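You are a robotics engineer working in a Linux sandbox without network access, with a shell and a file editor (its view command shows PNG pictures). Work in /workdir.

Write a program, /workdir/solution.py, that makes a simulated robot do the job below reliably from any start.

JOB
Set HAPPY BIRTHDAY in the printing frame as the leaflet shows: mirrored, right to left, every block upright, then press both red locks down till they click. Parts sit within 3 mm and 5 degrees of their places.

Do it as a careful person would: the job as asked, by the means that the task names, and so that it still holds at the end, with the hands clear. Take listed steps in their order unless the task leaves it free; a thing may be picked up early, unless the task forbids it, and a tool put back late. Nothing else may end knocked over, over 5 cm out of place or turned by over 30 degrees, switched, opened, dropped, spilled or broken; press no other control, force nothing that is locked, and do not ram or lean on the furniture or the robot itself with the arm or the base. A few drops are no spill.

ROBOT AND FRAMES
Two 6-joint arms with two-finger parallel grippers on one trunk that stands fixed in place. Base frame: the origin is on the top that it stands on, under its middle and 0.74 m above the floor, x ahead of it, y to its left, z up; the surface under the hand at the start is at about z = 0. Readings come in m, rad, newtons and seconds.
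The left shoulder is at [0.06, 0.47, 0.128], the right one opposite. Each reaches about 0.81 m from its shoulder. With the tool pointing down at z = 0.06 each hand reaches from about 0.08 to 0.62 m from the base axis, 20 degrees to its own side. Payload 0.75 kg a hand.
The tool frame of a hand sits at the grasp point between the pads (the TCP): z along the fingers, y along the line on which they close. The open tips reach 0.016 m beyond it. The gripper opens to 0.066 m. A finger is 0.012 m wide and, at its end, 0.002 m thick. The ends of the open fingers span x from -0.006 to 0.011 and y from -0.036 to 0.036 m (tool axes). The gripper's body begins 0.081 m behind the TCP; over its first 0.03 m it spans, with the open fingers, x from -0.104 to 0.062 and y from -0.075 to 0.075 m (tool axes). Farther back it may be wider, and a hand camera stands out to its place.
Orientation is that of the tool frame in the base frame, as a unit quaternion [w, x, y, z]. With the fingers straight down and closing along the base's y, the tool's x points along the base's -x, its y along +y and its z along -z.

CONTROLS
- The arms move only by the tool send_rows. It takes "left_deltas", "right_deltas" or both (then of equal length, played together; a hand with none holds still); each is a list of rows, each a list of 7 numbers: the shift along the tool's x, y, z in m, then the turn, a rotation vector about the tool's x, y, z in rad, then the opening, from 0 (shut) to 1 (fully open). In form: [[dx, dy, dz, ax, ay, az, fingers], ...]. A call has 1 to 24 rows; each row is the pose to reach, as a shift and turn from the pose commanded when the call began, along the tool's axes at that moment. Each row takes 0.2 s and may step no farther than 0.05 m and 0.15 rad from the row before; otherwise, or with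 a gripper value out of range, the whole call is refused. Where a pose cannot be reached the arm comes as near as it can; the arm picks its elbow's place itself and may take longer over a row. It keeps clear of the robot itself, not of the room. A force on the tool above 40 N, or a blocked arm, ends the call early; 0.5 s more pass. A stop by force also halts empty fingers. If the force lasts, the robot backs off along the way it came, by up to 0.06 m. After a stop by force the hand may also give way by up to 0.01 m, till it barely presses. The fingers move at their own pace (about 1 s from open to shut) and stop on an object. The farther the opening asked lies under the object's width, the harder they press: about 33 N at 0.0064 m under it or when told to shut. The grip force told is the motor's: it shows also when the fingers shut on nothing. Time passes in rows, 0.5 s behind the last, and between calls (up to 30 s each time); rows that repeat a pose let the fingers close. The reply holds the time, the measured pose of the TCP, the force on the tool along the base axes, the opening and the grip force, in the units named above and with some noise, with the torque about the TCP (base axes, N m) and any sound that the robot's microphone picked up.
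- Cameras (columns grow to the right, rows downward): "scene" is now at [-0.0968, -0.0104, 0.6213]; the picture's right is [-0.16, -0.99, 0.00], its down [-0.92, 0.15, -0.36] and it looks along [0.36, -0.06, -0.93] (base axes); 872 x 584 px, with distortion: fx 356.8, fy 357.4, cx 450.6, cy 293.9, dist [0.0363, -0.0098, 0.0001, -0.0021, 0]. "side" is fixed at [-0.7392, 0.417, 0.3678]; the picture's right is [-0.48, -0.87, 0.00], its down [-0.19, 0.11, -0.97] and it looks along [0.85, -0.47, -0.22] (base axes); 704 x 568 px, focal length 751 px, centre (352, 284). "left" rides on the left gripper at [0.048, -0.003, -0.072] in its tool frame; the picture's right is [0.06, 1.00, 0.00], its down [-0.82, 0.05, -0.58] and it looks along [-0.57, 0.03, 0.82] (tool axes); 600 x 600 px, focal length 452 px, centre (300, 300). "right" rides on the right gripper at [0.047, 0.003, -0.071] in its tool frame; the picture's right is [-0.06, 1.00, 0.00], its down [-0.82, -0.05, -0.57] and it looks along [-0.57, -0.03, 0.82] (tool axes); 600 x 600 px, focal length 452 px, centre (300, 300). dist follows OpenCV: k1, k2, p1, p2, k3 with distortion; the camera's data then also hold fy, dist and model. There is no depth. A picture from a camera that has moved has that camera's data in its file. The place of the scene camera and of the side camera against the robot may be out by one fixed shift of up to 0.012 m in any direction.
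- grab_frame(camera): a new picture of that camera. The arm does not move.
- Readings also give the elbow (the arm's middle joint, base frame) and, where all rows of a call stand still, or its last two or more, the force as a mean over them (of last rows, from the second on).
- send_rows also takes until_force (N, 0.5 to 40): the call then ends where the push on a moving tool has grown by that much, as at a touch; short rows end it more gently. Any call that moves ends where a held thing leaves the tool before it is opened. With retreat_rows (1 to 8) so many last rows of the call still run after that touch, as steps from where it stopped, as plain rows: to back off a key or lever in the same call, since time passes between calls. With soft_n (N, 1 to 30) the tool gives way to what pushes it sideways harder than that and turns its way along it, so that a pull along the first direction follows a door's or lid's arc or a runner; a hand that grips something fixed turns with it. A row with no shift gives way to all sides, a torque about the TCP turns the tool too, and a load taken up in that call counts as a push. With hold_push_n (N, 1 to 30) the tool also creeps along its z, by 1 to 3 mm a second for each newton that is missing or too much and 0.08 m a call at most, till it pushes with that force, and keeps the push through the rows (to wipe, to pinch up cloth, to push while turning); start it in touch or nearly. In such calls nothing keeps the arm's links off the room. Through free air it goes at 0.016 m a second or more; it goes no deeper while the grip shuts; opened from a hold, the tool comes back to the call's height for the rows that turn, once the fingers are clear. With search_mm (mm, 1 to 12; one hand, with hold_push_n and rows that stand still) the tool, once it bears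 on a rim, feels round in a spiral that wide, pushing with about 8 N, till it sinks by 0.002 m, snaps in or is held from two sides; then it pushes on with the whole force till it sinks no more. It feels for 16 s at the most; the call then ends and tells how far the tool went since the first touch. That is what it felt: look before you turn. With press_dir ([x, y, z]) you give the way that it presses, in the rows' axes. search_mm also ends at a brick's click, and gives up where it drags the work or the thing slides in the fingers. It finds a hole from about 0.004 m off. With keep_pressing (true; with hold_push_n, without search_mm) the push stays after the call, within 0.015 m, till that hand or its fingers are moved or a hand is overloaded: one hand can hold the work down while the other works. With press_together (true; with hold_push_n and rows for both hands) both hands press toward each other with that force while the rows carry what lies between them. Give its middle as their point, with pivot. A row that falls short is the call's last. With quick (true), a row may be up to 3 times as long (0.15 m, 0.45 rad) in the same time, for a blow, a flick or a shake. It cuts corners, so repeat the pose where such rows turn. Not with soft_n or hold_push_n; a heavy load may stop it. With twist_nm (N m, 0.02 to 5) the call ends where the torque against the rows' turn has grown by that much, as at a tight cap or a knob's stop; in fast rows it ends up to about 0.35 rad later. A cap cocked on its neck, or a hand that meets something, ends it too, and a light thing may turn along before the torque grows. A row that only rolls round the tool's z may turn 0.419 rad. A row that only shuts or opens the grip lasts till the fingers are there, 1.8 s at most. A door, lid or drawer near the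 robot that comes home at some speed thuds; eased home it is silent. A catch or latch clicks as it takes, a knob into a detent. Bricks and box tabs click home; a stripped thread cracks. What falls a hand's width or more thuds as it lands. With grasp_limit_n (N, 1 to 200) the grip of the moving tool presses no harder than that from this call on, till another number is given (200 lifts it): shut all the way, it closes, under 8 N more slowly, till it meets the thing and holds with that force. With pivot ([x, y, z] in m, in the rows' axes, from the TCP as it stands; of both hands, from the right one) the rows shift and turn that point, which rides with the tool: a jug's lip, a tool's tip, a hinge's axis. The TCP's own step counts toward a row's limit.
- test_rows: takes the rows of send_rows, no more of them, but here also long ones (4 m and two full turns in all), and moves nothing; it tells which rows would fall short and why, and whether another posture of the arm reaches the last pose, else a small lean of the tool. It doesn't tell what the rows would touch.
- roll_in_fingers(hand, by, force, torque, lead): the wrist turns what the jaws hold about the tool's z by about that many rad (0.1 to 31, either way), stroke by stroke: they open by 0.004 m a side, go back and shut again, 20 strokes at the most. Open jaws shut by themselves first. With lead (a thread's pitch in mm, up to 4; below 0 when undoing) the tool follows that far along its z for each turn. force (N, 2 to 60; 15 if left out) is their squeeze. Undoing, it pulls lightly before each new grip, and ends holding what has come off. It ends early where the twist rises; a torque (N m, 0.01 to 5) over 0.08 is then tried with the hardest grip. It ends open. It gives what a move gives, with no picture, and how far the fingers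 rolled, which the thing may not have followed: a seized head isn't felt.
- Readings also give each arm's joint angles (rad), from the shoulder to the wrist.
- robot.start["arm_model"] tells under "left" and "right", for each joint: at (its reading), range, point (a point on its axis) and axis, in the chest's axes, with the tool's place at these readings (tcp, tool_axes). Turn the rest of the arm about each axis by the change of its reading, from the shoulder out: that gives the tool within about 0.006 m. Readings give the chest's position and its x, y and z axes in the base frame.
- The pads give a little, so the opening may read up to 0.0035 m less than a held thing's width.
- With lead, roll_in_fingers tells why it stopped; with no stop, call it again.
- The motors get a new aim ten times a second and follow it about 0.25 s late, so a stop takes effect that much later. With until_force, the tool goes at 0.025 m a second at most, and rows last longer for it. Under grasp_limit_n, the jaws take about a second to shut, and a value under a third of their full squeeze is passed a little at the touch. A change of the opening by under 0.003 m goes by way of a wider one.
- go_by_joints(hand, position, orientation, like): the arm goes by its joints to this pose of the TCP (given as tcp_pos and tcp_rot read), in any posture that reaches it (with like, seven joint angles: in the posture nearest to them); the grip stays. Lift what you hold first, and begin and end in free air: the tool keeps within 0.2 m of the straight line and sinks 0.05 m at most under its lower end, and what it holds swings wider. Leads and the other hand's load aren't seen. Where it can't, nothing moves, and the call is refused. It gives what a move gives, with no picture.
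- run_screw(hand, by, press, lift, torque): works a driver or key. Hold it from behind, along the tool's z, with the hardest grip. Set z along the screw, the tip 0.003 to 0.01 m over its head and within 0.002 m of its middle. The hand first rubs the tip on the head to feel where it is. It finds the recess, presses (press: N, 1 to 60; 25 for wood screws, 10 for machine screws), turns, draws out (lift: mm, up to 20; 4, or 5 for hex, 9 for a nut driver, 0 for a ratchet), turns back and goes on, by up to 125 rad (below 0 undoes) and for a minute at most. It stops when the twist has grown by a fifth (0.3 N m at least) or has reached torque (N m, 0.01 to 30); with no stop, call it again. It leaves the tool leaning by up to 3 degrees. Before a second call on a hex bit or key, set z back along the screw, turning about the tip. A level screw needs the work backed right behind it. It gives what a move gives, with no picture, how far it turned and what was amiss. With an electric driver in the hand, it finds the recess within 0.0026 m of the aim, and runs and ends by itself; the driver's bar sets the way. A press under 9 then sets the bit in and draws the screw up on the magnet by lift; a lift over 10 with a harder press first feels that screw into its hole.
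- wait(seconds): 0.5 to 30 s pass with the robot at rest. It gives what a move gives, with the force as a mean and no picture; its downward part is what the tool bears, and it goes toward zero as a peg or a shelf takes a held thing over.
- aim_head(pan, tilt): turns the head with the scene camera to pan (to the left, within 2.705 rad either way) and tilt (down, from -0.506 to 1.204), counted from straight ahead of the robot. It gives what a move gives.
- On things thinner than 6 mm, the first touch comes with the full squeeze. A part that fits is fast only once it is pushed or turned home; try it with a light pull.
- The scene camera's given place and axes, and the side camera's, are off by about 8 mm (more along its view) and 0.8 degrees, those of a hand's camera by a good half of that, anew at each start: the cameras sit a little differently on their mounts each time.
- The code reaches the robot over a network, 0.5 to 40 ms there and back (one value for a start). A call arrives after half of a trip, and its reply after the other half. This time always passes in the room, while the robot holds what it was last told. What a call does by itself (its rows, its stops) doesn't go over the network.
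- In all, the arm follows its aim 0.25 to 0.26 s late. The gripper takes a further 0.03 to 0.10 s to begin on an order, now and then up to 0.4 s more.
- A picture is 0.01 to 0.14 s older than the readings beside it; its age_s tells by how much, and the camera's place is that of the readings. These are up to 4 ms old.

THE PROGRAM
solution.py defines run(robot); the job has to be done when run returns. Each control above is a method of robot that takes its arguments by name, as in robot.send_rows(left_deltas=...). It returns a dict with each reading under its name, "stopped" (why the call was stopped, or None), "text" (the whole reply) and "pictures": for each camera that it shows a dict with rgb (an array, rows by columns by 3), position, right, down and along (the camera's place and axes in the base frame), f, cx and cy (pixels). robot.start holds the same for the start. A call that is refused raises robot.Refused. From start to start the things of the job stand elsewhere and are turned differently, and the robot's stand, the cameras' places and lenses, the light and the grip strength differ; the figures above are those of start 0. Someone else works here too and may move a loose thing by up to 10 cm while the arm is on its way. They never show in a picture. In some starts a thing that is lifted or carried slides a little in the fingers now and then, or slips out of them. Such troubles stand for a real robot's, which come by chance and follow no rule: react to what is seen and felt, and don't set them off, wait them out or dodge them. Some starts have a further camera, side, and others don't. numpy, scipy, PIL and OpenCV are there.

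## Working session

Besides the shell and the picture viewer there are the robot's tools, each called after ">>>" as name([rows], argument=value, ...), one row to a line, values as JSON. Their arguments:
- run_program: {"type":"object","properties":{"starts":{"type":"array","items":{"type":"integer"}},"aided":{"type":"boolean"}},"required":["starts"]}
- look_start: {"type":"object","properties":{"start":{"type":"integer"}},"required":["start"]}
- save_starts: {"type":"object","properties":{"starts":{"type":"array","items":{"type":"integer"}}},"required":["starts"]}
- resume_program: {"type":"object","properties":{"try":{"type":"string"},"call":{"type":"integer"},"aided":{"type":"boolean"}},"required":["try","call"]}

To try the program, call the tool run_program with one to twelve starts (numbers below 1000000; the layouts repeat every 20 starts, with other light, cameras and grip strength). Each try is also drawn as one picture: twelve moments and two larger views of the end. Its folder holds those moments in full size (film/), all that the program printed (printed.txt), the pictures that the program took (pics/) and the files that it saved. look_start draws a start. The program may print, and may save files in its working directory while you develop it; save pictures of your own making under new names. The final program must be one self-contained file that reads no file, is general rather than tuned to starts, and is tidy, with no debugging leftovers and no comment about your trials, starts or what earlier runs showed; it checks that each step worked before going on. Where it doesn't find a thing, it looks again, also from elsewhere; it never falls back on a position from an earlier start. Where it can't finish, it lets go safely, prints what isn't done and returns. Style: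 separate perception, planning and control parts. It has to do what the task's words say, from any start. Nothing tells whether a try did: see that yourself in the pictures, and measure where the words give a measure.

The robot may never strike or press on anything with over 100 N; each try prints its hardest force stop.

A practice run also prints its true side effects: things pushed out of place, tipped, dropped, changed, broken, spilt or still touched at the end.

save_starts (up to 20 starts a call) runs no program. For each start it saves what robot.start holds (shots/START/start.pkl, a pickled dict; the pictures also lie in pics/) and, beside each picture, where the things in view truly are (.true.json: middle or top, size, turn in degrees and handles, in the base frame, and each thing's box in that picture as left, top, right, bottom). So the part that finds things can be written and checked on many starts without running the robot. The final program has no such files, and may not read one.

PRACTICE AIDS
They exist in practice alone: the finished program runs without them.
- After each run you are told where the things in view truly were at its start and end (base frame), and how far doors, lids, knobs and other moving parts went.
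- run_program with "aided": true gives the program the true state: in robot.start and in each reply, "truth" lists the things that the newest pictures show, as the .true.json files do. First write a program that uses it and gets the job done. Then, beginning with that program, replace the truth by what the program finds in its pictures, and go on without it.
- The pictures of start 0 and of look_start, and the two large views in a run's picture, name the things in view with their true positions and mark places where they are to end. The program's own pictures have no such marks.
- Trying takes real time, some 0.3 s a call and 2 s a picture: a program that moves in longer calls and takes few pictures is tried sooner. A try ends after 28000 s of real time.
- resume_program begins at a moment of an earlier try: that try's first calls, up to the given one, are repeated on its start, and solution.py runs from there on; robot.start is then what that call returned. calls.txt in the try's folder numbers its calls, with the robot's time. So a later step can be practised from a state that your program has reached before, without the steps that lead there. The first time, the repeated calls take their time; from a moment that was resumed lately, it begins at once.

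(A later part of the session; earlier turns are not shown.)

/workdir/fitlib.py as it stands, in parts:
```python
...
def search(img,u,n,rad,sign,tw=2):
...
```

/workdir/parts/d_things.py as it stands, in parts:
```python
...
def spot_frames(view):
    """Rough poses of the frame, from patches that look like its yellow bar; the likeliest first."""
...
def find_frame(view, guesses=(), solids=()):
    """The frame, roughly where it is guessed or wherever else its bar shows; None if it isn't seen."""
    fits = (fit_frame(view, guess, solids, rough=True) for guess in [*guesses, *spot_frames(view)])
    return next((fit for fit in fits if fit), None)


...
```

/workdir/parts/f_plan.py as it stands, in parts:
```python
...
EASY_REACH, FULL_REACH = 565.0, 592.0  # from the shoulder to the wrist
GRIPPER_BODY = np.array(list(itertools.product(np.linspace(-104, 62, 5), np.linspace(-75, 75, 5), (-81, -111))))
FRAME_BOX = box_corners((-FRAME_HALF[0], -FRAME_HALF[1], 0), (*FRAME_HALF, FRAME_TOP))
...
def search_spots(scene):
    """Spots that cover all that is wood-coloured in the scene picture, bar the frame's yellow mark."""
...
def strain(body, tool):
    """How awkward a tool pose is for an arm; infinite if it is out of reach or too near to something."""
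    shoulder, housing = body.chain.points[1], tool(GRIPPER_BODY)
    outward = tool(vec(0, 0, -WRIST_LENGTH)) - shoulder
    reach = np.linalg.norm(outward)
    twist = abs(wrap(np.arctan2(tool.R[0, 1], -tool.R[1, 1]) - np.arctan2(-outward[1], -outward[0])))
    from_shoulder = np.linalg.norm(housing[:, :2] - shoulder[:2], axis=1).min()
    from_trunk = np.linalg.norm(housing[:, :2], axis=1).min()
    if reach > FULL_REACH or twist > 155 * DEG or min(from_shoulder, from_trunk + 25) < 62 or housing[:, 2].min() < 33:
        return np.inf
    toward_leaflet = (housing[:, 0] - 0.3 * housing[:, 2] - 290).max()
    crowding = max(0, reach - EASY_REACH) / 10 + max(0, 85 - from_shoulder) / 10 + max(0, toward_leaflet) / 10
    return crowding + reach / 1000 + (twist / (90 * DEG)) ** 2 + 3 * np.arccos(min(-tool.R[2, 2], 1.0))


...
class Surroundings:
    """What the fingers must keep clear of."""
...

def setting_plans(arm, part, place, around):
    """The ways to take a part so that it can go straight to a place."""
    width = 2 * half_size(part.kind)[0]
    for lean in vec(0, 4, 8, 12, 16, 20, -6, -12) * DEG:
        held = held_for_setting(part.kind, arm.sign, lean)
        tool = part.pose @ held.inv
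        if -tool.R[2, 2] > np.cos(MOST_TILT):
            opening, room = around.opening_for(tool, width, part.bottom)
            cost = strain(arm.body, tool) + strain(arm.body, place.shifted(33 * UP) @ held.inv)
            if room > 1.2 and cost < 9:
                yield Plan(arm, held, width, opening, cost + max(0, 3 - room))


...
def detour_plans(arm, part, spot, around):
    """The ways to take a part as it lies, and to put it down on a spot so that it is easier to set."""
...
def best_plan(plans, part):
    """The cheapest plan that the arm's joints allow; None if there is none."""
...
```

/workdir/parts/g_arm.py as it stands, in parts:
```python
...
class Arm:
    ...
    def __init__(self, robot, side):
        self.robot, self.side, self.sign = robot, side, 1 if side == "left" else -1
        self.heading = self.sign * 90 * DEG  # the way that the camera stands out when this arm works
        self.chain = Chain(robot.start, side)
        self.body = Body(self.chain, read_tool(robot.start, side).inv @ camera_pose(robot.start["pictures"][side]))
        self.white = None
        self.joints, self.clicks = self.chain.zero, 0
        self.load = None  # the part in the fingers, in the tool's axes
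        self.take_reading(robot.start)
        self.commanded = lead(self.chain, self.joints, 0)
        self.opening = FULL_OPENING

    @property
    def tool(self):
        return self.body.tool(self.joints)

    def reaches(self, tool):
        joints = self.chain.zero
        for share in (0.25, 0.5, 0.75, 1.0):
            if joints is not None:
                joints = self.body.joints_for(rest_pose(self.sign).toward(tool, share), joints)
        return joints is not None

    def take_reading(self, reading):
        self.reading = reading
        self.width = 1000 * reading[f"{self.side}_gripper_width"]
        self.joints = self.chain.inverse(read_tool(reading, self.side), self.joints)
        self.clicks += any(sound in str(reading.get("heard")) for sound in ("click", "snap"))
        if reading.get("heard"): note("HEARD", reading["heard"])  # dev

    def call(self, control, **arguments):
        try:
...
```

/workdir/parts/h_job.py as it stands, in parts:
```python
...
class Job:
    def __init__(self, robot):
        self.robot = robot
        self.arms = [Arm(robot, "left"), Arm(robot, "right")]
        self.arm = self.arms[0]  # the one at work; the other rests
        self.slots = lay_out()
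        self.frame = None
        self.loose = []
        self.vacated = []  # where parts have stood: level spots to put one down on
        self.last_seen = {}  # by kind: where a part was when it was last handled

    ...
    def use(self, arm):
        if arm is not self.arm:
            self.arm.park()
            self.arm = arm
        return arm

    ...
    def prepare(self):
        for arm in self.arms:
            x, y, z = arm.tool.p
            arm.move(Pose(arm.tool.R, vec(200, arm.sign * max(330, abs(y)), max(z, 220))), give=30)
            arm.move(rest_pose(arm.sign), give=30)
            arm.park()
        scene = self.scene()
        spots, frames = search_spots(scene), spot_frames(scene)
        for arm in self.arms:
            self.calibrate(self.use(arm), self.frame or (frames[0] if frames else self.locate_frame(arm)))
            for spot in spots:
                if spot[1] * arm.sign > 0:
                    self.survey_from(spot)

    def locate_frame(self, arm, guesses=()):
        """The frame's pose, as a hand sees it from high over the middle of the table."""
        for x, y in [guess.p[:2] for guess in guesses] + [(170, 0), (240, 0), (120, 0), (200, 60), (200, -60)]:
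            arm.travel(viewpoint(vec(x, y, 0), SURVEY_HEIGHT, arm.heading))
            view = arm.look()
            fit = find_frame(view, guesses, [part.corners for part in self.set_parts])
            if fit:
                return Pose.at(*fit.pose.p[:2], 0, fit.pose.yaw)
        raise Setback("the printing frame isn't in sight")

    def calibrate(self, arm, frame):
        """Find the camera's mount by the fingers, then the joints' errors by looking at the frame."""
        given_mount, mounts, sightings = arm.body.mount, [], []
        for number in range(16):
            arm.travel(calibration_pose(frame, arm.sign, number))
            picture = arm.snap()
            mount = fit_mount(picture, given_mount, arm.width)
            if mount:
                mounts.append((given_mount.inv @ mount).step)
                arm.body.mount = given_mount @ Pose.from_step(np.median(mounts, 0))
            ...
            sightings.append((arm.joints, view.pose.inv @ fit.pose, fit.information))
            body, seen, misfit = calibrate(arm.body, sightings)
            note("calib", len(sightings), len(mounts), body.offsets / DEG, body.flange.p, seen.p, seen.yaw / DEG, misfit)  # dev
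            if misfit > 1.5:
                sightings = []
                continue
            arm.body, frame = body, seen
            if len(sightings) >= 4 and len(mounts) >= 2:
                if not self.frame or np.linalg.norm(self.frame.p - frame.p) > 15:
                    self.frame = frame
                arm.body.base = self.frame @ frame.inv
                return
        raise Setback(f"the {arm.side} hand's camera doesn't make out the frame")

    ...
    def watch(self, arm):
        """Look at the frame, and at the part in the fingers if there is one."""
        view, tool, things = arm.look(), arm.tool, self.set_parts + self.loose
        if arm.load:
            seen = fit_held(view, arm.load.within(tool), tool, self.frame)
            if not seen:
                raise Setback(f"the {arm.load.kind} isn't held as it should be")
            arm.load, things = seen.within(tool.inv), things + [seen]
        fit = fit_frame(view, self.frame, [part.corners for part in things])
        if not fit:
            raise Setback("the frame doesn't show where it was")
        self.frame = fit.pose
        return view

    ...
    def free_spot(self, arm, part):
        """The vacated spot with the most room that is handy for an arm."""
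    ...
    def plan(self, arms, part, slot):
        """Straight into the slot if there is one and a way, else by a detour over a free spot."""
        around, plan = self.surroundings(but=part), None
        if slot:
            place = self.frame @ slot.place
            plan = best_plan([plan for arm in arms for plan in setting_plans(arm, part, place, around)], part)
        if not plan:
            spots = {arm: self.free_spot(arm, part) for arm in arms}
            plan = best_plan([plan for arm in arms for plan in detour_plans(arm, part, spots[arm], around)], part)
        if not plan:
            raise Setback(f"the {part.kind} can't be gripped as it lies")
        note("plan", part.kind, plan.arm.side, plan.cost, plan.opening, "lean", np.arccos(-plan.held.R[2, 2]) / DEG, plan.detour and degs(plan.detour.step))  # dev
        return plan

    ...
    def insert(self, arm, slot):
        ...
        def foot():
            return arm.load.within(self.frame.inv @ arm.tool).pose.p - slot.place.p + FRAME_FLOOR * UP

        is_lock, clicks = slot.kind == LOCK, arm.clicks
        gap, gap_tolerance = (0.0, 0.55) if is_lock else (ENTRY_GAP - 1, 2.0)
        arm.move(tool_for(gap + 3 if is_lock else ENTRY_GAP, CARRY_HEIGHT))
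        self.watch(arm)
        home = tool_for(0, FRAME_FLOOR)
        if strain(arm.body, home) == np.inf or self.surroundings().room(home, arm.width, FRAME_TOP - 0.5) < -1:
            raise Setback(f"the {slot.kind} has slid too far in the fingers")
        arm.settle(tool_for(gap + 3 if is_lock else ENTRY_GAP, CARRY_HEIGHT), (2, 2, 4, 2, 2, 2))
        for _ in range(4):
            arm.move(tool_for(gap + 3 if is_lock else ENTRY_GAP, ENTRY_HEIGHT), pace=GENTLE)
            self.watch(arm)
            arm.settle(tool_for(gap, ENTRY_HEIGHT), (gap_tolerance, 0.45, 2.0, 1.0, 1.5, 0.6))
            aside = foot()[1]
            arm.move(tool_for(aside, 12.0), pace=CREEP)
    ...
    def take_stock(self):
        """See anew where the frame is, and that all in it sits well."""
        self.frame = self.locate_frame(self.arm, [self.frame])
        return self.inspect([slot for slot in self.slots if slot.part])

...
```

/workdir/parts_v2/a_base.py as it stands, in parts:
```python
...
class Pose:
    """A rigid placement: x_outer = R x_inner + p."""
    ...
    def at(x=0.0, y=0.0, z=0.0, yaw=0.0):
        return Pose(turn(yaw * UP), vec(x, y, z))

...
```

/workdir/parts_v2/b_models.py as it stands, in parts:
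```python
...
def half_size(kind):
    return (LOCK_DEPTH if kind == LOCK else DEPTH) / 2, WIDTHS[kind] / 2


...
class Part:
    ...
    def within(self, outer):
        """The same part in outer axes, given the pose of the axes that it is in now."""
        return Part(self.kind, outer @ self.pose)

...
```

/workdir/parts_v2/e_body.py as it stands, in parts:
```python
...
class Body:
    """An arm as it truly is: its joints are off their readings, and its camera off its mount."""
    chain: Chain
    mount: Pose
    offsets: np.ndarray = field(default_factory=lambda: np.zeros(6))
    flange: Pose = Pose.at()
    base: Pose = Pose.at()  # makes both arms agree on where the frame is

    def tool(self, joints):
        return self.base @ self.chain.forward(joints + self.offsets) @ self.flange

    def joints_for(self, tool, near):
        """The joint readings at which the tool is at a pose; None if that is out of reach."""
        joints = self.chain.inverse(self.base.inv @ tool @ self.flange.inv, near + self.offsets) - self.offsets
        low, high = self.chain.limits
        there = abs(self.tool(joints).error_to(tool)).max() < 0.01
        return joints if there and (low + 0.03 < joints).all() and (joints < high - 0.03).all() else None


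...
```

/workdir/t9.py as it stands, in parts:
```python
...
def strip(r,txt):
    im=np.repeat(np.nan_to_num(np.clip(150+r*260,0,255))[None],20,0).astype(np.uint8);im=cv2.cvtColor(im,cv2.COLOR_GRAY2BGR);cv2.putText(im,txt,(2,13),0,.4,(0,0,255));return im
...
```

```bash
cd /workdir && python3 - <<'E'
def sub(p,*pairs):
    s=open(p).read()
    for a,b in pairs:
        assert a in s,(p,a)
        s=s.replace(a,b)
    open(p,'w').write(s)
open('ed.py','w').write('''def sub(p,*pairs):
    p='/workdir/parts/'+p;s=open(p).read()
    for a,b in pairs:
        assert a in s,(p,a)
        s=s.replace(a,b)
    open(p,'w').write(s)
def between(p,a,b,new):
    p='/workdir/parts/'+p;s=open(p).read();i=s.index(a);j=s.index(b,i) if b else len(s)
    open(p,'w').write(s[:i]+new+s[j:])
''')
sub('parts/e_body.py',("    base: Pose = Pose.at()  # makes both arms agree on where the frame is\n",""),("self.base @ self.chain","self.chain"),("self.base.inv @ tool","tool"))
sub('parts/g_arm.py',("        self.load = None  # the part","        self.frame = None  # as this arm sees it: the two arms disagree by some millimetres\n        self.load = None  # the part"))
sub('parts/f_plan.py',("GRIPPER_BODY = np.array(list(itertools.product(np.linspace(-104, 62, 5), np.linspace(-75, 75, 5), (-81, -111))))",
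'''GRIPPER_BODY = np.array([(x, y, z) for x in np.linspace(-104, 62, 12) for y in np.linspace(-75, 75, 11)
                         for z in (-81, -111) if min(abs(x), abs(y)) < 40])'''),
("min(from_shoulder, from_trunk + 25) < 62","min(from_shoulder, from_trunk + 39) < 62"))
sub('parts/h_job.py',("        self.frame = None\n",""),
('''    @property
    def set_parts(self):
        return [slot.part.within(self.frame) for slot in self.slots if slot.part]

    def surroundings(self, but=None):
        return Surroundings(self.frame, self.set_parts + [part for part in self.loose if part is not but])
''','''    @property
    def frame(self):
        return self.arm.frame

    @property
    def set_parts(self):
        return [slot.part.within(self.frame) for slot in self.slots if slot.part]

    def surroundings(self, arm, but=None):
        set_parts = [slot.part.within(arm.frame) for slot in self.slots if slot.part]
        return Surroundings(arm.frame, set_parts + [part for part in self.loose if part is not but])
'''),
('''        spots, frames = search_spots(scene), spot_frames(scene)
        for arm in self.arms:
            self.calibrate(self.use(arm), self.frame or (frames[0] if frames else self.locate_frame(arm)))
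''','''        spots, frame = search_spots(scene), next(iter(spot_frames(scene)), None)
        for arm in self.arms:
            frame = arm.frame = self.calibrate(self.use(arm), frame or self.locate_frame(arm))
'''),
('''                if not self.frame or np.linalg.norm(self.frame.p - frame.p) > 15:
                    self.frame = frame
                arm.body.base = self.frame @ frame.inv
                return
''','''                return frame
'''),
('''"""Find the camera's mount by the fingers, then the joints' errors by looking at the frame."""''','''"""Find the camera's mount by the fingers, then the joints' errors and the frame's pose by the frame."""'''),
("        self.frame = fit.pose\n","        arm.frame = fit.pose\n"),
("        self.frame = self.locate_frame(self.arm, [self.frame])","        self.arm.frame = self.locate_frame(self.arm, [self.frame])"),
("self.surroundings().room","self.surroundings(arm).room"),
('''        around, plan = self.surroundings(but=part), None
        if slot:
            place = self.frame @ slot.place
            plan = best_plan([plan for arm in arms for plan in setting_plans(arm, part, place, around)], part)
        if not plan:
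            spots = {arm: self.free_spot(arm, part) for arm in arms}
            plan = best_plan([plan for arm in arms for plan in detour_plans(arm, part, spots[arm], around)], part)
''','''        direct = (setting_plans(arm, part, slot, self.surroundings(arm, part)) for arm in arms if slot)
        detours = (detour_plans(arm, part, self.free_spot(arm, part), self.surroundings(arm, part)) for arm in arms)
        plan = best_plan(itertools.chain(*direct), part) or best_plan(itertools.chain(*detours), part)
'''),
("            fit = find_frame(view, guesses, [part.corners for part in self.set_parts])\n","            fit = find_frame(view, guesses, [part.corners for part in self.set_parts + self.loose])\n"),
)
sub('parts/f_plan.py',("def setting_plans(arm, part, place, around):","def setting_plans(arm, part, slot, around):"),("go straight to a place.\"\"\"\n    width = 2 * half_size(part.kind)[0]","go straight into a slot.\"\"\"\n    width, place = 2 * half_size(part.kind)[0], around.frame @ slot.place"))
E
python3 build.py
```

```text
1712 lines
```

>>> run_program(starts=[13,3,6,8,9,10], aided=true)

```text
start 13: the program ran to its end; ended at 519 s after 383 calls; force stops 0; side effects: none; picture: runs/014_start13/film.png
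truly, at the start (base frame, m): printing frame middle [0.173, 0.004, 0.009], turned -77.0 degrees; candle ornament block middle [0.12, -0.235, 0.02], turned -90.0 degrees; letter h block middle [0.18, -0.175, 0.02], turned -88.0 degrees; letter a block middle [0.172, 0.247, 0.02], turned -97.0 degrees; letter p block middle [0.06, -0.175, 0.02], turned -94.0 degrees; letter p block middle [0.06, -0.295, 0.02], turned -87.0 degrees; letter y block middle [0.24, -0.235, 0.02], turned -88.0 degrees; candle ornament block middle [0.116, 0.311, 0.02], turned -94.0 degrees; letter b block middle [0.057, 0.315, 0.02], turned -90.0 degrees; letter i block middle [0.112, 0.251, 0.02], turned -93.0 degrees; letter r block middle [0.12, -0.175, 0.02], turned -84.0 degrees; letter t block middle [0.108, 0.191, 0.02], turned -97.0 degrees; letter h block middle [0.18, -0.235, 0.02], turned -89.0 degrees; letter d block middle [0.176, 0.307, 0.02], turned -94.0 degrees; letter a block middle [0.06, -0.235, 0.02], turned -92.0 degrees; letter y block middle [0.053, 0.255, 0.02], turned -93.0 degrees
truly, at the end (base frame, m): printing frame middle [0.173, 0.004, 0.009], turned -77.0 degrees; candle ornament block middle [0.213, -0.063, 0.02], turned -77.0 degrees; letter h block middle [0.149, -0.007, 0.02], turned -77.0 degrees; letter a block middle [0.14, 0.036, 0.02], turned -77.0 degrees; letter p block middle [0.194, 0.021, 0.02], turned -77.0 degrees; letter p block middle [0.198, 0.003, 0.02], turned -77.0 degrees; letter y block middle [0.19, 0.041, 0.02], turned -77.0 degrees; candle ornament block middle [0.185, 0.066, 0.02], turned -77.0 degrees; letter b block middle [0.166, -0.078, 0.02], turned -77.0 degrees; letter i block middle [0.162, -0.062, 0.02], turned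 -77.0 degrees; letter r block middle [0.158, -0.046, 0.02], turned -77.0 degrees; letter t block middle [0.154, -0.026, 0.02], turned -77.0 degrees; letter h block middle [0.208, -0.039, 0.02], turned -77.0 degrees; letter d block middle [0.145, 0.014, 0.02], turned -77.0 degrees; letter a block middle [0.203, -0.018, 0.02], turned -77.0 degrees; letter y block middle [0.135, 0.058, 0.02], turned -77.0 degrees
Both rows are set and locked.

start 3: the program ran to its end; ended at 491 s after 366 calls; force stops 0; side effects: none; picture: runs/014_start3/film.png
truly, at the start (base frame, m): printing frame middle [0.156, 0.001, 0.009], turned -97.0 degrees; candle ornament block middle [0.12, -0.235, 0.02], turned -90.0 degrees; letter h block middle [0.18, -0.175, 0.02], turned -88.0 degrees; letter a block middle [0.18, 0.235, 0.02], turned -93.0 degrees; letter p block middle [0.06, -0.175, 0.02], turned -94.0 degrees; letter p block middle [0.06, -0.295, 0.02], turned -87.0 degrees; letter y block middle [0.24, -0.235, 0.02], turned -88.0 degrees; candle ornament block middle [0.12, 0.295, 0.02], turned -90.0 degrees; letter b block middle [0.06, 0.295, 0.02], turned -86.0 degrees; letter i block middle [0.12, 0.235, 0.02], turned -89.0 degrees; letter r block middle [0.12, -0.175, 0.02], turned -84.0 degrees; letter t block middle [0.12, 0.175, 0.02], turned -94.0 degrees; letter h block middle [0.18, -0.235, 0.02], turned -89.0 degrees; letter d block middle [0.18, 0.295, 0.02], turned -90.0 degrees; letter a block middle [0.06, -0.235, 0.02], turned -92.0 degrees; letter y block middle [0.06, 0.235, 0.02], turned -89.0 degrees
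truly, at the end (base frame, m): printing frame middle [0.156, 0.001, 0.009], turned -97.0 degrees; candle ornament block middle [0.172, -0.076, 0.02], turned -97.0 degrees; letter h block middle [0.13, -0.001, 0.02], turned -97.0 degrees; letter a block middle [0.136, 0.042, 0.02], turned -97.0 degrees; letter p block middle [0.182, 0.01, 0.02], turned -97.0 degrees; letter p block middle [0.18, -0.009, 0.02], turned -97.0 degrees; letter y block middle [0.185, 0.03, 0.02], turned -97.0 degrees; candle ornament block middle [0.188, 0.055, 0.02], turned -97.0 degrees; letter b block middle [0.122, -0.074, 0.02], turned -97.0 degrees; letter i block middle [0.124, -0.058, 0.02], turned -97.0 degrees; letter r block middle [0.126, -0.041, 0.02], turned -97.0 degrees; letter t block middle [0.128, -0.022, 0.02], turned -97.0 degrees; letter h block middle [0.175, -0.052, 0.02], turned -97.0 degrees; letter d block middle [0.133, 0.02, 0.02], turned -97.0 degrees; letter a block middle [0.177, -0.03, 0.02], turned -97.0 degrees; letter y block middle [0.139, 0.064, 0.02], turned -97.0 degrees
Both rows are set and locked.

start 6: the program ran to its end; ended at 535 s after 391 calls; force stops 0; side effects: none; picture: runs/014_start6/film.png
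truly, at the start (base frame, m): printing frame middle [0.145, 0.014, 0.009], turned -92.0 degrees; candle ornament block middle [0.12, -0.235, 0.02], turned -90.0 degrees; letter h block middle [0.18, -0.175, 0.02], turned -88.0 degrees; letter a block middle [0.179, 0.238, 0.02], turned -94.0 degrees; letter p block middle [0.06, -0.175, 0.02], turned -94.0 degrees; letter p block middle [0.06, -0.295, 0.02], turned -87.0 degrees; letter y block middle [0.24, -0.235, 0.02], turned -88.0 degrees; candle ornament block middle [0.121, 0.299, 0.02], turned -91.0 degrees; letter b block middle [0.061, 0.3, 0.02], turned -87.0 degrees; letter i block middle [0.119, 0.239, 0.02], turned -91.0 degrees; letter r block middle [0.12, -0.175, 0.02], turned -84.0 degrees; letter t block middle [0.118, 0.179, 0.02], turned -95.0 degrees; letter h block middle [0.18, -0.235, 0.02], turned -89.0 degrees; letter d block middle [0.181, 0.298, 0.02], turned -91.0 degrees; letter a block middle [0.06, -0.235, 0.02], turned -92.0 degrees; letter y block middle [0.059, 0.24, 0.02], turned -90.0 degrees
truly, at the end (base frame, m): printing frame middle [0.145, 0.014, 0.009], turned -92.0 degrees; candle ornament block middle [0.167, -0.061, 0.02], turned -92.0 degrees; letter h block middle [0.12, 0.009, 0.02], turned -92.0 degrees; letter a block middle [0.121, 0.053, 0.02], turned -92.0 degrees; letter p block middle [0.17, 0.025, 0.02], turned -92.0 degrees; letter p block middle [0.17, 0.006, 0.02], turned -92.0 degrees; letter y block middle [0.171, 0.046, 0.02], turned -92.0 degrees; candle ornament block middle [0.172, 0.071, 0.02], turned -92.0 degrees; letter b block middle [0.117, -0.064, 0.02], turned -92.0 degrees; letter i block middle [0.118, -0.047, 0.02], turned -92.0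 degrees; letter r block middle [0.118, -0.031, 0.02], turned -92.0 degrees; letter t block middle [0.119, -0.011, 0.02], turned -92.0 degrees; letter h block middle [0.168, -0.037, 0.02], turned -92.0 degrees; letter d block middle [0.121, 0.031, 0.02], turned -92.0 degrees; letter a block middle [0.169, -0.015, 0.02], turned -92.0 degrees; letter y block middle [0.122, 0.075, 0.02], turned -92.0 degrees
candles in the far row: the candles is no longer where it was
Both rows are set and locked.

start 8: the program ran to its end; ended at 528 s after 404 calls; force stops 0; side effects: none; picture: runs/014_start8/film.png
truly, at the start (base frame, m): printing frame middle [0.151, -0.004, 0.009], turned -86.0 degrees; candle ornament block middle [0.122, -0.242, 0.02], turned -89.0 degrees; letter h block middle [0.181, -0.181, 0.02], turned -87.0 degrees; letter a block middle [0.172, 0.226, 0.02], turned -95.0 degrees; letter p block middle [0.061, -0.183, 0.02], turned -93.0 degrees; letter p block middle [0.063, -0.303, 0.02], turned -86.0 degrees; letter y block middle [0.242, -0.24, 0.02], turned -87.0 degrees; candle ornament block middle [0.115, 0.288, 0.02], turned -92.0 degrees; letter b block middle [0.055, 0.29, 0.02], turned -89.0 degrees; letter i block middle [0.112, 0.228, 0.02], turned -92.0 degrees; letter r block middle [0.121, -0.182, 0.02], turned -83.0 degrees; letter t block middle [0.11, 0.168, 0.02], turned -96.0 degrees; letter h block middle [0.182, -0.241, 0.02], turned -88.0 degrees; letter d block middle [0.175, 0.286, 0.02], turned -93.0 degrees; letter a block middle [0.062, -0.243, 0.02], turned -91.0 degrees; letter y block middle [0.052, 0.231, 0.02], turned -91.0 degrees
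truly, at the end (base frame, m): printing frame middle [0.151, -0.004, 0.009], turned -86.0 degrees; candle ornament block middle [0.182, -0.077, 0.02], turned -86.0 degrees; letter h block middle [0.126, -0.012, 0.02], turned -86.0 degrees; letter a block middle [0.123, 0.032, 0.02], turned -86.0 degrees; letter p block middle [0.175, 0.01, 0.02], turned -86.0 degrees; letter p block middle [0.177, -0.009, 0.02], turned -86.0 degrees; letter y block middle [0.174, 0.03, 0.02], turned -86.0 degrees; candle ornament block middle [0.172, 0.056, 0.02], turned -86.0 degrees; letter b block middle [0.132, -0.084, 0.02], turned -86.0 degrees; letter i block middle [0.131, -0.068, 0.02], turned -86.0 degrees; letter r block middle [0.129, -0.052, 0.02], turned -86.0 degrees; letter t block middle [0.128, -0.032, 0.02], turned -86.0 degrees; letter h block middle [0.18, -0.052, 0.02], turned -86.0 degrees; letter d block middle [0.125, 0.01, 0.02], turned -86.0 degrees; letter a block middle [0.178, -0.03, 0.02], turned -86.0 degrees; letter y block middle [0.122, 0.054, 0.02], turned -86.0 degrees
Both rows are set and locked.

start 9: the program ran to its end; ended at 579 s after 444 calls; force stops 0; side effects: none; picture: runs/014_start9/film.png
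truly, at the start (base frame, m): printing frame middle [0.156, 0.017, 0.009], turned -88.0 degrees; candle ornament block middle [0.1, -0.242, 0.02], turned -74.0 degrees; letter h block middle [0.142, -0.168, 0.02], turned -73.0 degrees; letter a block middle [0.18, 0.235, 0.02], turned -93.0 degrees; letter p block middle [0.026, -0.2, 0.02], turned -79.0 degrees; letter p block middle [0.058, -0.316, 0.02], turned -71.0 degrees; letter y block middle [0.216, -0.21, 0.02], turned -73.0 degrees; candle ornament block middle [0.12, 0.295, 0.02], turned -90.0 degrees; letter b block middle [0.06, 0.295, 0.02], turned -86.0 degrees; letter i block middle [0.12, 0.235, 0.02], turned -89.0 degrees; letter r block middle [0.084, -0.184, 0.02], turned -69.0 degrees; letter t block middle [0.12, 0.175, 0.02], turned -94.0 degrees; letter h block middle [0.158, -0.226, 0.02], turned -74.0 degrees; letter d block middle [0.18, 0.295, 0.02], turned -90.0 degrees; letter a block middle [0.042, -0.258, 0.02], turned -76.0 degrees; letter y block middle [0.06, 0.235, 0.02], turned -89.0 degrees
truly, at the end (base frame, m): printing frame middle [0.156, 0.017, 0.009], turned -88.0 degrees; candle ornament block middle [0.184, -0.057, 0.02], turned -88.0 degrees; letter h block middle [0.131, 0.01, 0.02], turned -88.0 degrees; letter a block middle [0.131, 0.054, 0.02], turned -88.0 degrees; letter p block middle [0.181, 0.029, 0.02], turned -88.0 degrees; letter p block middle [0.181, 0.01, 0.02], turned -88.0 degrees; letter y block middle [0.18, 0.05, 0.02], turned -88.0 degrees; candle ornament block middle [0.18, 0.075, 0.02], turned -88.0 degrees; letter b block middle [0.134, -0.063, 0.02], turned -88.0 degrees; letter i block middle [0.133, -0.047, 0.02], turned -88.0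 degrees; letter r block middle [0.133, -0.03, 0.02], turned -88.0 degrees; letter t block middle [0.133, -0.01, 0.02], turned -88.0 degrees; letter h block middle [0.183, -0.033, 0.02], turned -88.0 degrees; letter d block middle [0.131, 0.031, 0.02], turned -88.0 degrees; letter a block middle [0.182, -0.011, 0.02], turned -88.0 degrees; letter y block middle [0.129, 0.076, 0.02], turned -88.0 degrees
lock in the near row: the lock is no longer where it was
Both rows are set and locked.

start 10: the program ran to its end; ended at 522 s after 381 calls; force stops 0; side effects: none; picture: runs/014_start10/film.png
truly, at the start (base frame, m): printing frame middle [0.175, 0.001, 0.009], turned -81.0 degrees; candle ornament block middle [0.123, -0.231, 0.02], turned -91.0 degrees; letter h block middle [0.184, -0.172, 0.02], turned -89.0 degrees; letter a block middle [0.179, 0.228, 0.02], turned -91.0 degrees; letter p block middle [0.064, -0.17, 0.02], turned -95.0 degrees; letter p block middle [0.062, -0.29, 0.02], turned -88.0 degrees; letter y block middle [0.243, -0.234, 0.02], turned -89.0 degrees; candle ornament block middle [0.118, 0.286, 0.02], turned -89.0 degrees; letter b block middle [0.058, 0.285, 0.02], turned -85.0 degrees; letter i block middle [0.119, 0.226, 0.02], turned -88.0 degrees; letter r block middle [0.124, -0.171, 0.02], turned -85.0 degrees; letter t block middle [0.12, 0.166, 0.02], turned -92.0 degrees; letter h block middle [0.183, -0.232, 0.02], turned -90.0 degrees; letter d block middle [0.178, 0.288, 0.02], turned -89.0 degrees; letter a block middle [0.063, -0.23, 0.02], turned -93.0 degrees; letter y block middle [0.059, 0.225, 0.02], turned -88.0 degrees
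truly, at the end (base frame, m): printing frame middle [0.175, 0.001, 0.009], turned -81.0 degrees; candle ornament block middle [0.212, -0.069, 0.02], turned -81.0 degrees; letter h block middle [0.151, -0.009, 0.02], turned -81.0 degrees; letter a block middle [0.145, 0.034, 0.02], turned -81.0 degrees; letter p block middle [0.198, 0.017, 0.02], turned -81.0 degrees; letter p block middle [0.201, -0.002, 0.02], turned -81.0 degrees; letter y block middle [0.194, 0.037, 0.02], turned -81.0 degrees; candle ornament block middle [0.191, 0.062, 0.02], turned -81.0 degrees; letter b block middle [0.163, -0.081, 0.02], turned -81.0 degrees; letter i block middle [0.161, -0.065, 0.02], turned -81.0 degrees; letter r block middle [0.158, -0.048, 0.02], turned -81.0 degrees; letter t block middle [0.154, -0.029, 0.02], turned -81.0 degrees; letter h block middle [0.208, -0.045, 0.02], turned -81.0 degrees; letter d block middle [0.148, 0.012, 0.02], turned -81.0 degrees; letter a block middle [0.205, -0.023, 0.02], turned -81.0 degrees; letter y block middle [0.141, 0.057, 0.02], turned -80.0 degrees
Both rows are set and locked.
```

```bash
cd /workdir && cat > st.py <<'E'
import sys,glob,re,numpy as np
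np.set_printoptions(precision=2,suppress=True,linewidth=200)
H,S,F,C,N,E=[],[],[],[],[],[]
for d in sum([sorted(glob.glob(f'runs/{a}*')) for a in sys.argv[1:]],[]):
    for l in open(d+'/notes.txt'):
        m=re.search(r'\[([-\d. ]+)\]',l);v=np.array(m.group(1).split(),float) if m else None;w=l.split()
        if w[1]=='held':
            H.append(np.r_[float(w[2]),v])
            if (abs(v)>[1,2,2.3,3,1.5,1.5]).any() or float(w[2])<.7:print(d,l.strip())
        elif w[1]=='SET':
            if v is not None:S.append(v)
            if v is None or (abs(v)>[1,1.7,3.5 if 'lock' in l else 1.7,2,2,3]).any():print(d,l.strip())
        elif w[1]=='frame':F.append([float(w[2]),float(w[3])])
        elif w[1]=='confirm':C.append(float(w[3]))
        elif w[1]=='settled':N.append(int(w[2]))
        elif w[1]=='entered':
            E.append(v)
            if v[2]>13.8:print(d,l.strip())
        elif w[1] in('SETBACK','STOPPED'):print(d,l.strip())
        elif w[1]=='PRESSED' and w[2]!='1':print(d,l.strip())
H,S,F,E=map(np.array,(H,S,F,E))
print('held',len(H),H.mean(0),H.std(0),H.min(0),H.max(0));print('set',S.mean(0),S.std(0));print('frame',np.percentile(F,[0,1,5,50],axis=0).T,'confirm',np.percentile(C,[0,1,5,50]));print('settle',np.bincount(N),'entered',E.mean(0),E.std(0),E.min(0))
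E
python3 st.py 014; grep -B6 -A8 SETBACK runs/014_start9/notes.txt | cut -c1-200;  grep -B4 -A6 SETBACK runs/014_start6/notes.txt | cut -c1-200
```

```text
runs/014_start10 240: SET T in the near row [-0.4 1.8 0.7 0.1 0.1 0.3]
runs/014_start13 330:   entered [0.2 -0.6 13.9]
runs/014_start3 342: SET lock in the near row [-0.2 1.8 1.9 -0.2 0.3 -0.4]
runs/014_start3 357: SET A in the far row [-0.1 0.5 1.8 0.2 0.0 0.1]
runs/014_start6 45: SETBACK candles in the far row the candles is no longer where it was
runs/014_start6 320: SET D in the near row [-0.3 -0.2 -1.8 0.1 -0.2 0.3]
runs/014_start6 386: SET D in the near row [-0.3 -0.2 -1.8 0.0 -0.2 0.2]
runs/014_start8 289:   held 0.86 [0.1 -2.5 2.7 -6.2 -0.2 0.6]
runs/014_start8 292:   held 0.86 [0.2 2.0 -1.3 5.8 -0.0 -0.1]
runs/014_start9 151:   entered [0.4 2.3 15.2]
runs/014_start9 171:   held 0.94 [0.0 1.2 -2.6 1.2 -0.1 0.2]
runs/014_start9 386: SETBACK lock in the near row the lock is no longer where it was
held 205 [ 0.93  0.    0.04  0.42  0.01 -0.    0.01] [0.06 0.07 0.52 0.69 0.84 0.16 0.15] [ 0.78 -0.2  -2.5  -2.6  -6.2  -0.8  -0.4 ] [1.  0.2 2.  2.7 5.8 0.4 0.6]
set [-0.03  0.16  0.04  0.01 -0.02  0.07] [0.27 0.44 0.68 0.21 0.13 0.2 ]
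frame [[  0.7    0.73   0.82   0.95]
 [ 31.    41.    51.05 130.  ]] confirm [0.   0.85 0.94 1.  ]
settle [338  47  13  13   1   3   0   1   5] entered [-0.03  3.62 11.52] [0.26 1.74 0.83] [-0.6 -1.3  9.1]
379:   confirm lock 0.98 [-0.3 0.0 -1.4 -0.0 -0.0 -0.6]
379: SET lock in the far row [-0.3 0.1 1.6 -0.0 -0.0 -0.6]
379: plan lock left 0.74 38.70 lean 0.00 None
384: ((L 0.57 [125.9 101.3 7.8]) (lock 1.00 [59.5 174.4 7.4]))
384: plan lock left 0.74 38.70 lean 0.00 None
386:   confirm lock 0.00 [0.0 0.0 0.0 0.0 0.0 0.0]
386: SETBACK lock in the near row the lock is no longer where it was
389:   frame 0.99 203 [-0.5 -0.0 -0.8 -0.2 0.5 0.0]
391:   frame 0.99 90 [0.4 0.1 0.5 0.1 -0.2 -0.1]
391:   confirm candles 1.00 [0.3 0.1 -0.4 0.0 0.0 0.1]
391: SET candles in the far row [0.3 -0.3 -0.4 0.0 0.0 0.1]
391:   confirm H 1.00 [-0.2 0.0 -0.6 0.3 0.2 -0.0]
391: SET H in the far row [-0.2 -0.1 -0.6 0.3 0.2 -0.0]
391:   confirm A 1.00 [-0.4 0.1 0.8 0.1 0.1 -0.0]
391: SET A in the far row [-0.4 0.2 0.8 0.1 0.1 -0.0]
41: plan candles right 0.77 39.00 lean 0.00 None
43: ((H 0.93 [187.5 -233.9 7.5]) (R 0.89 [127.1 -173.4 6.5]) (candles 0.94 [127.1 -234.3 8.4]) (A 0.94 [67.0 -234.4 8.6]))
43: plan candles right 0.78 39.00 lean 0.00 None
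45:   confirm candles 0.07 [1.7 -1.2 -0.5 0.1 0.1 -0.3]
45: SETBACK candles in the far row the candles is no longer where it was
48:   frame 1.00 282 [0.4 -0.0 0.3 0.0 0.2 0.1]
50: ((H 0.91 [187.7 -173.7 7.7]) (H 0.93 [187.8 -234.1 7.6]) (candles 0.89 [146.6 -208.6 5.2]) (R 0.89 [127.5 -172.5 5.5]) (P 0.93 [67.4 -295.1 9.2]) (P 0.91 [66.6 -173.0 6.5]) (lock 1.00 [127.4 -294.
50: plan candles right 0.82 39.00 lean 0.00 None
52: ((H 0.93 [187.3 -173.9 7.8]) (H 0.92 [187.3 -234.3 8.1]) (candles 0.92 [146.0 -210.4 8.2]) (R 0.91 [127.0 -174.4 7.5]))
52: plan candles right 0.82 39.00 lean 0.00 None
54:   confirm candles 1.00 [0.0 -0.0 0.2 -0.4 0.1 0.0]
```

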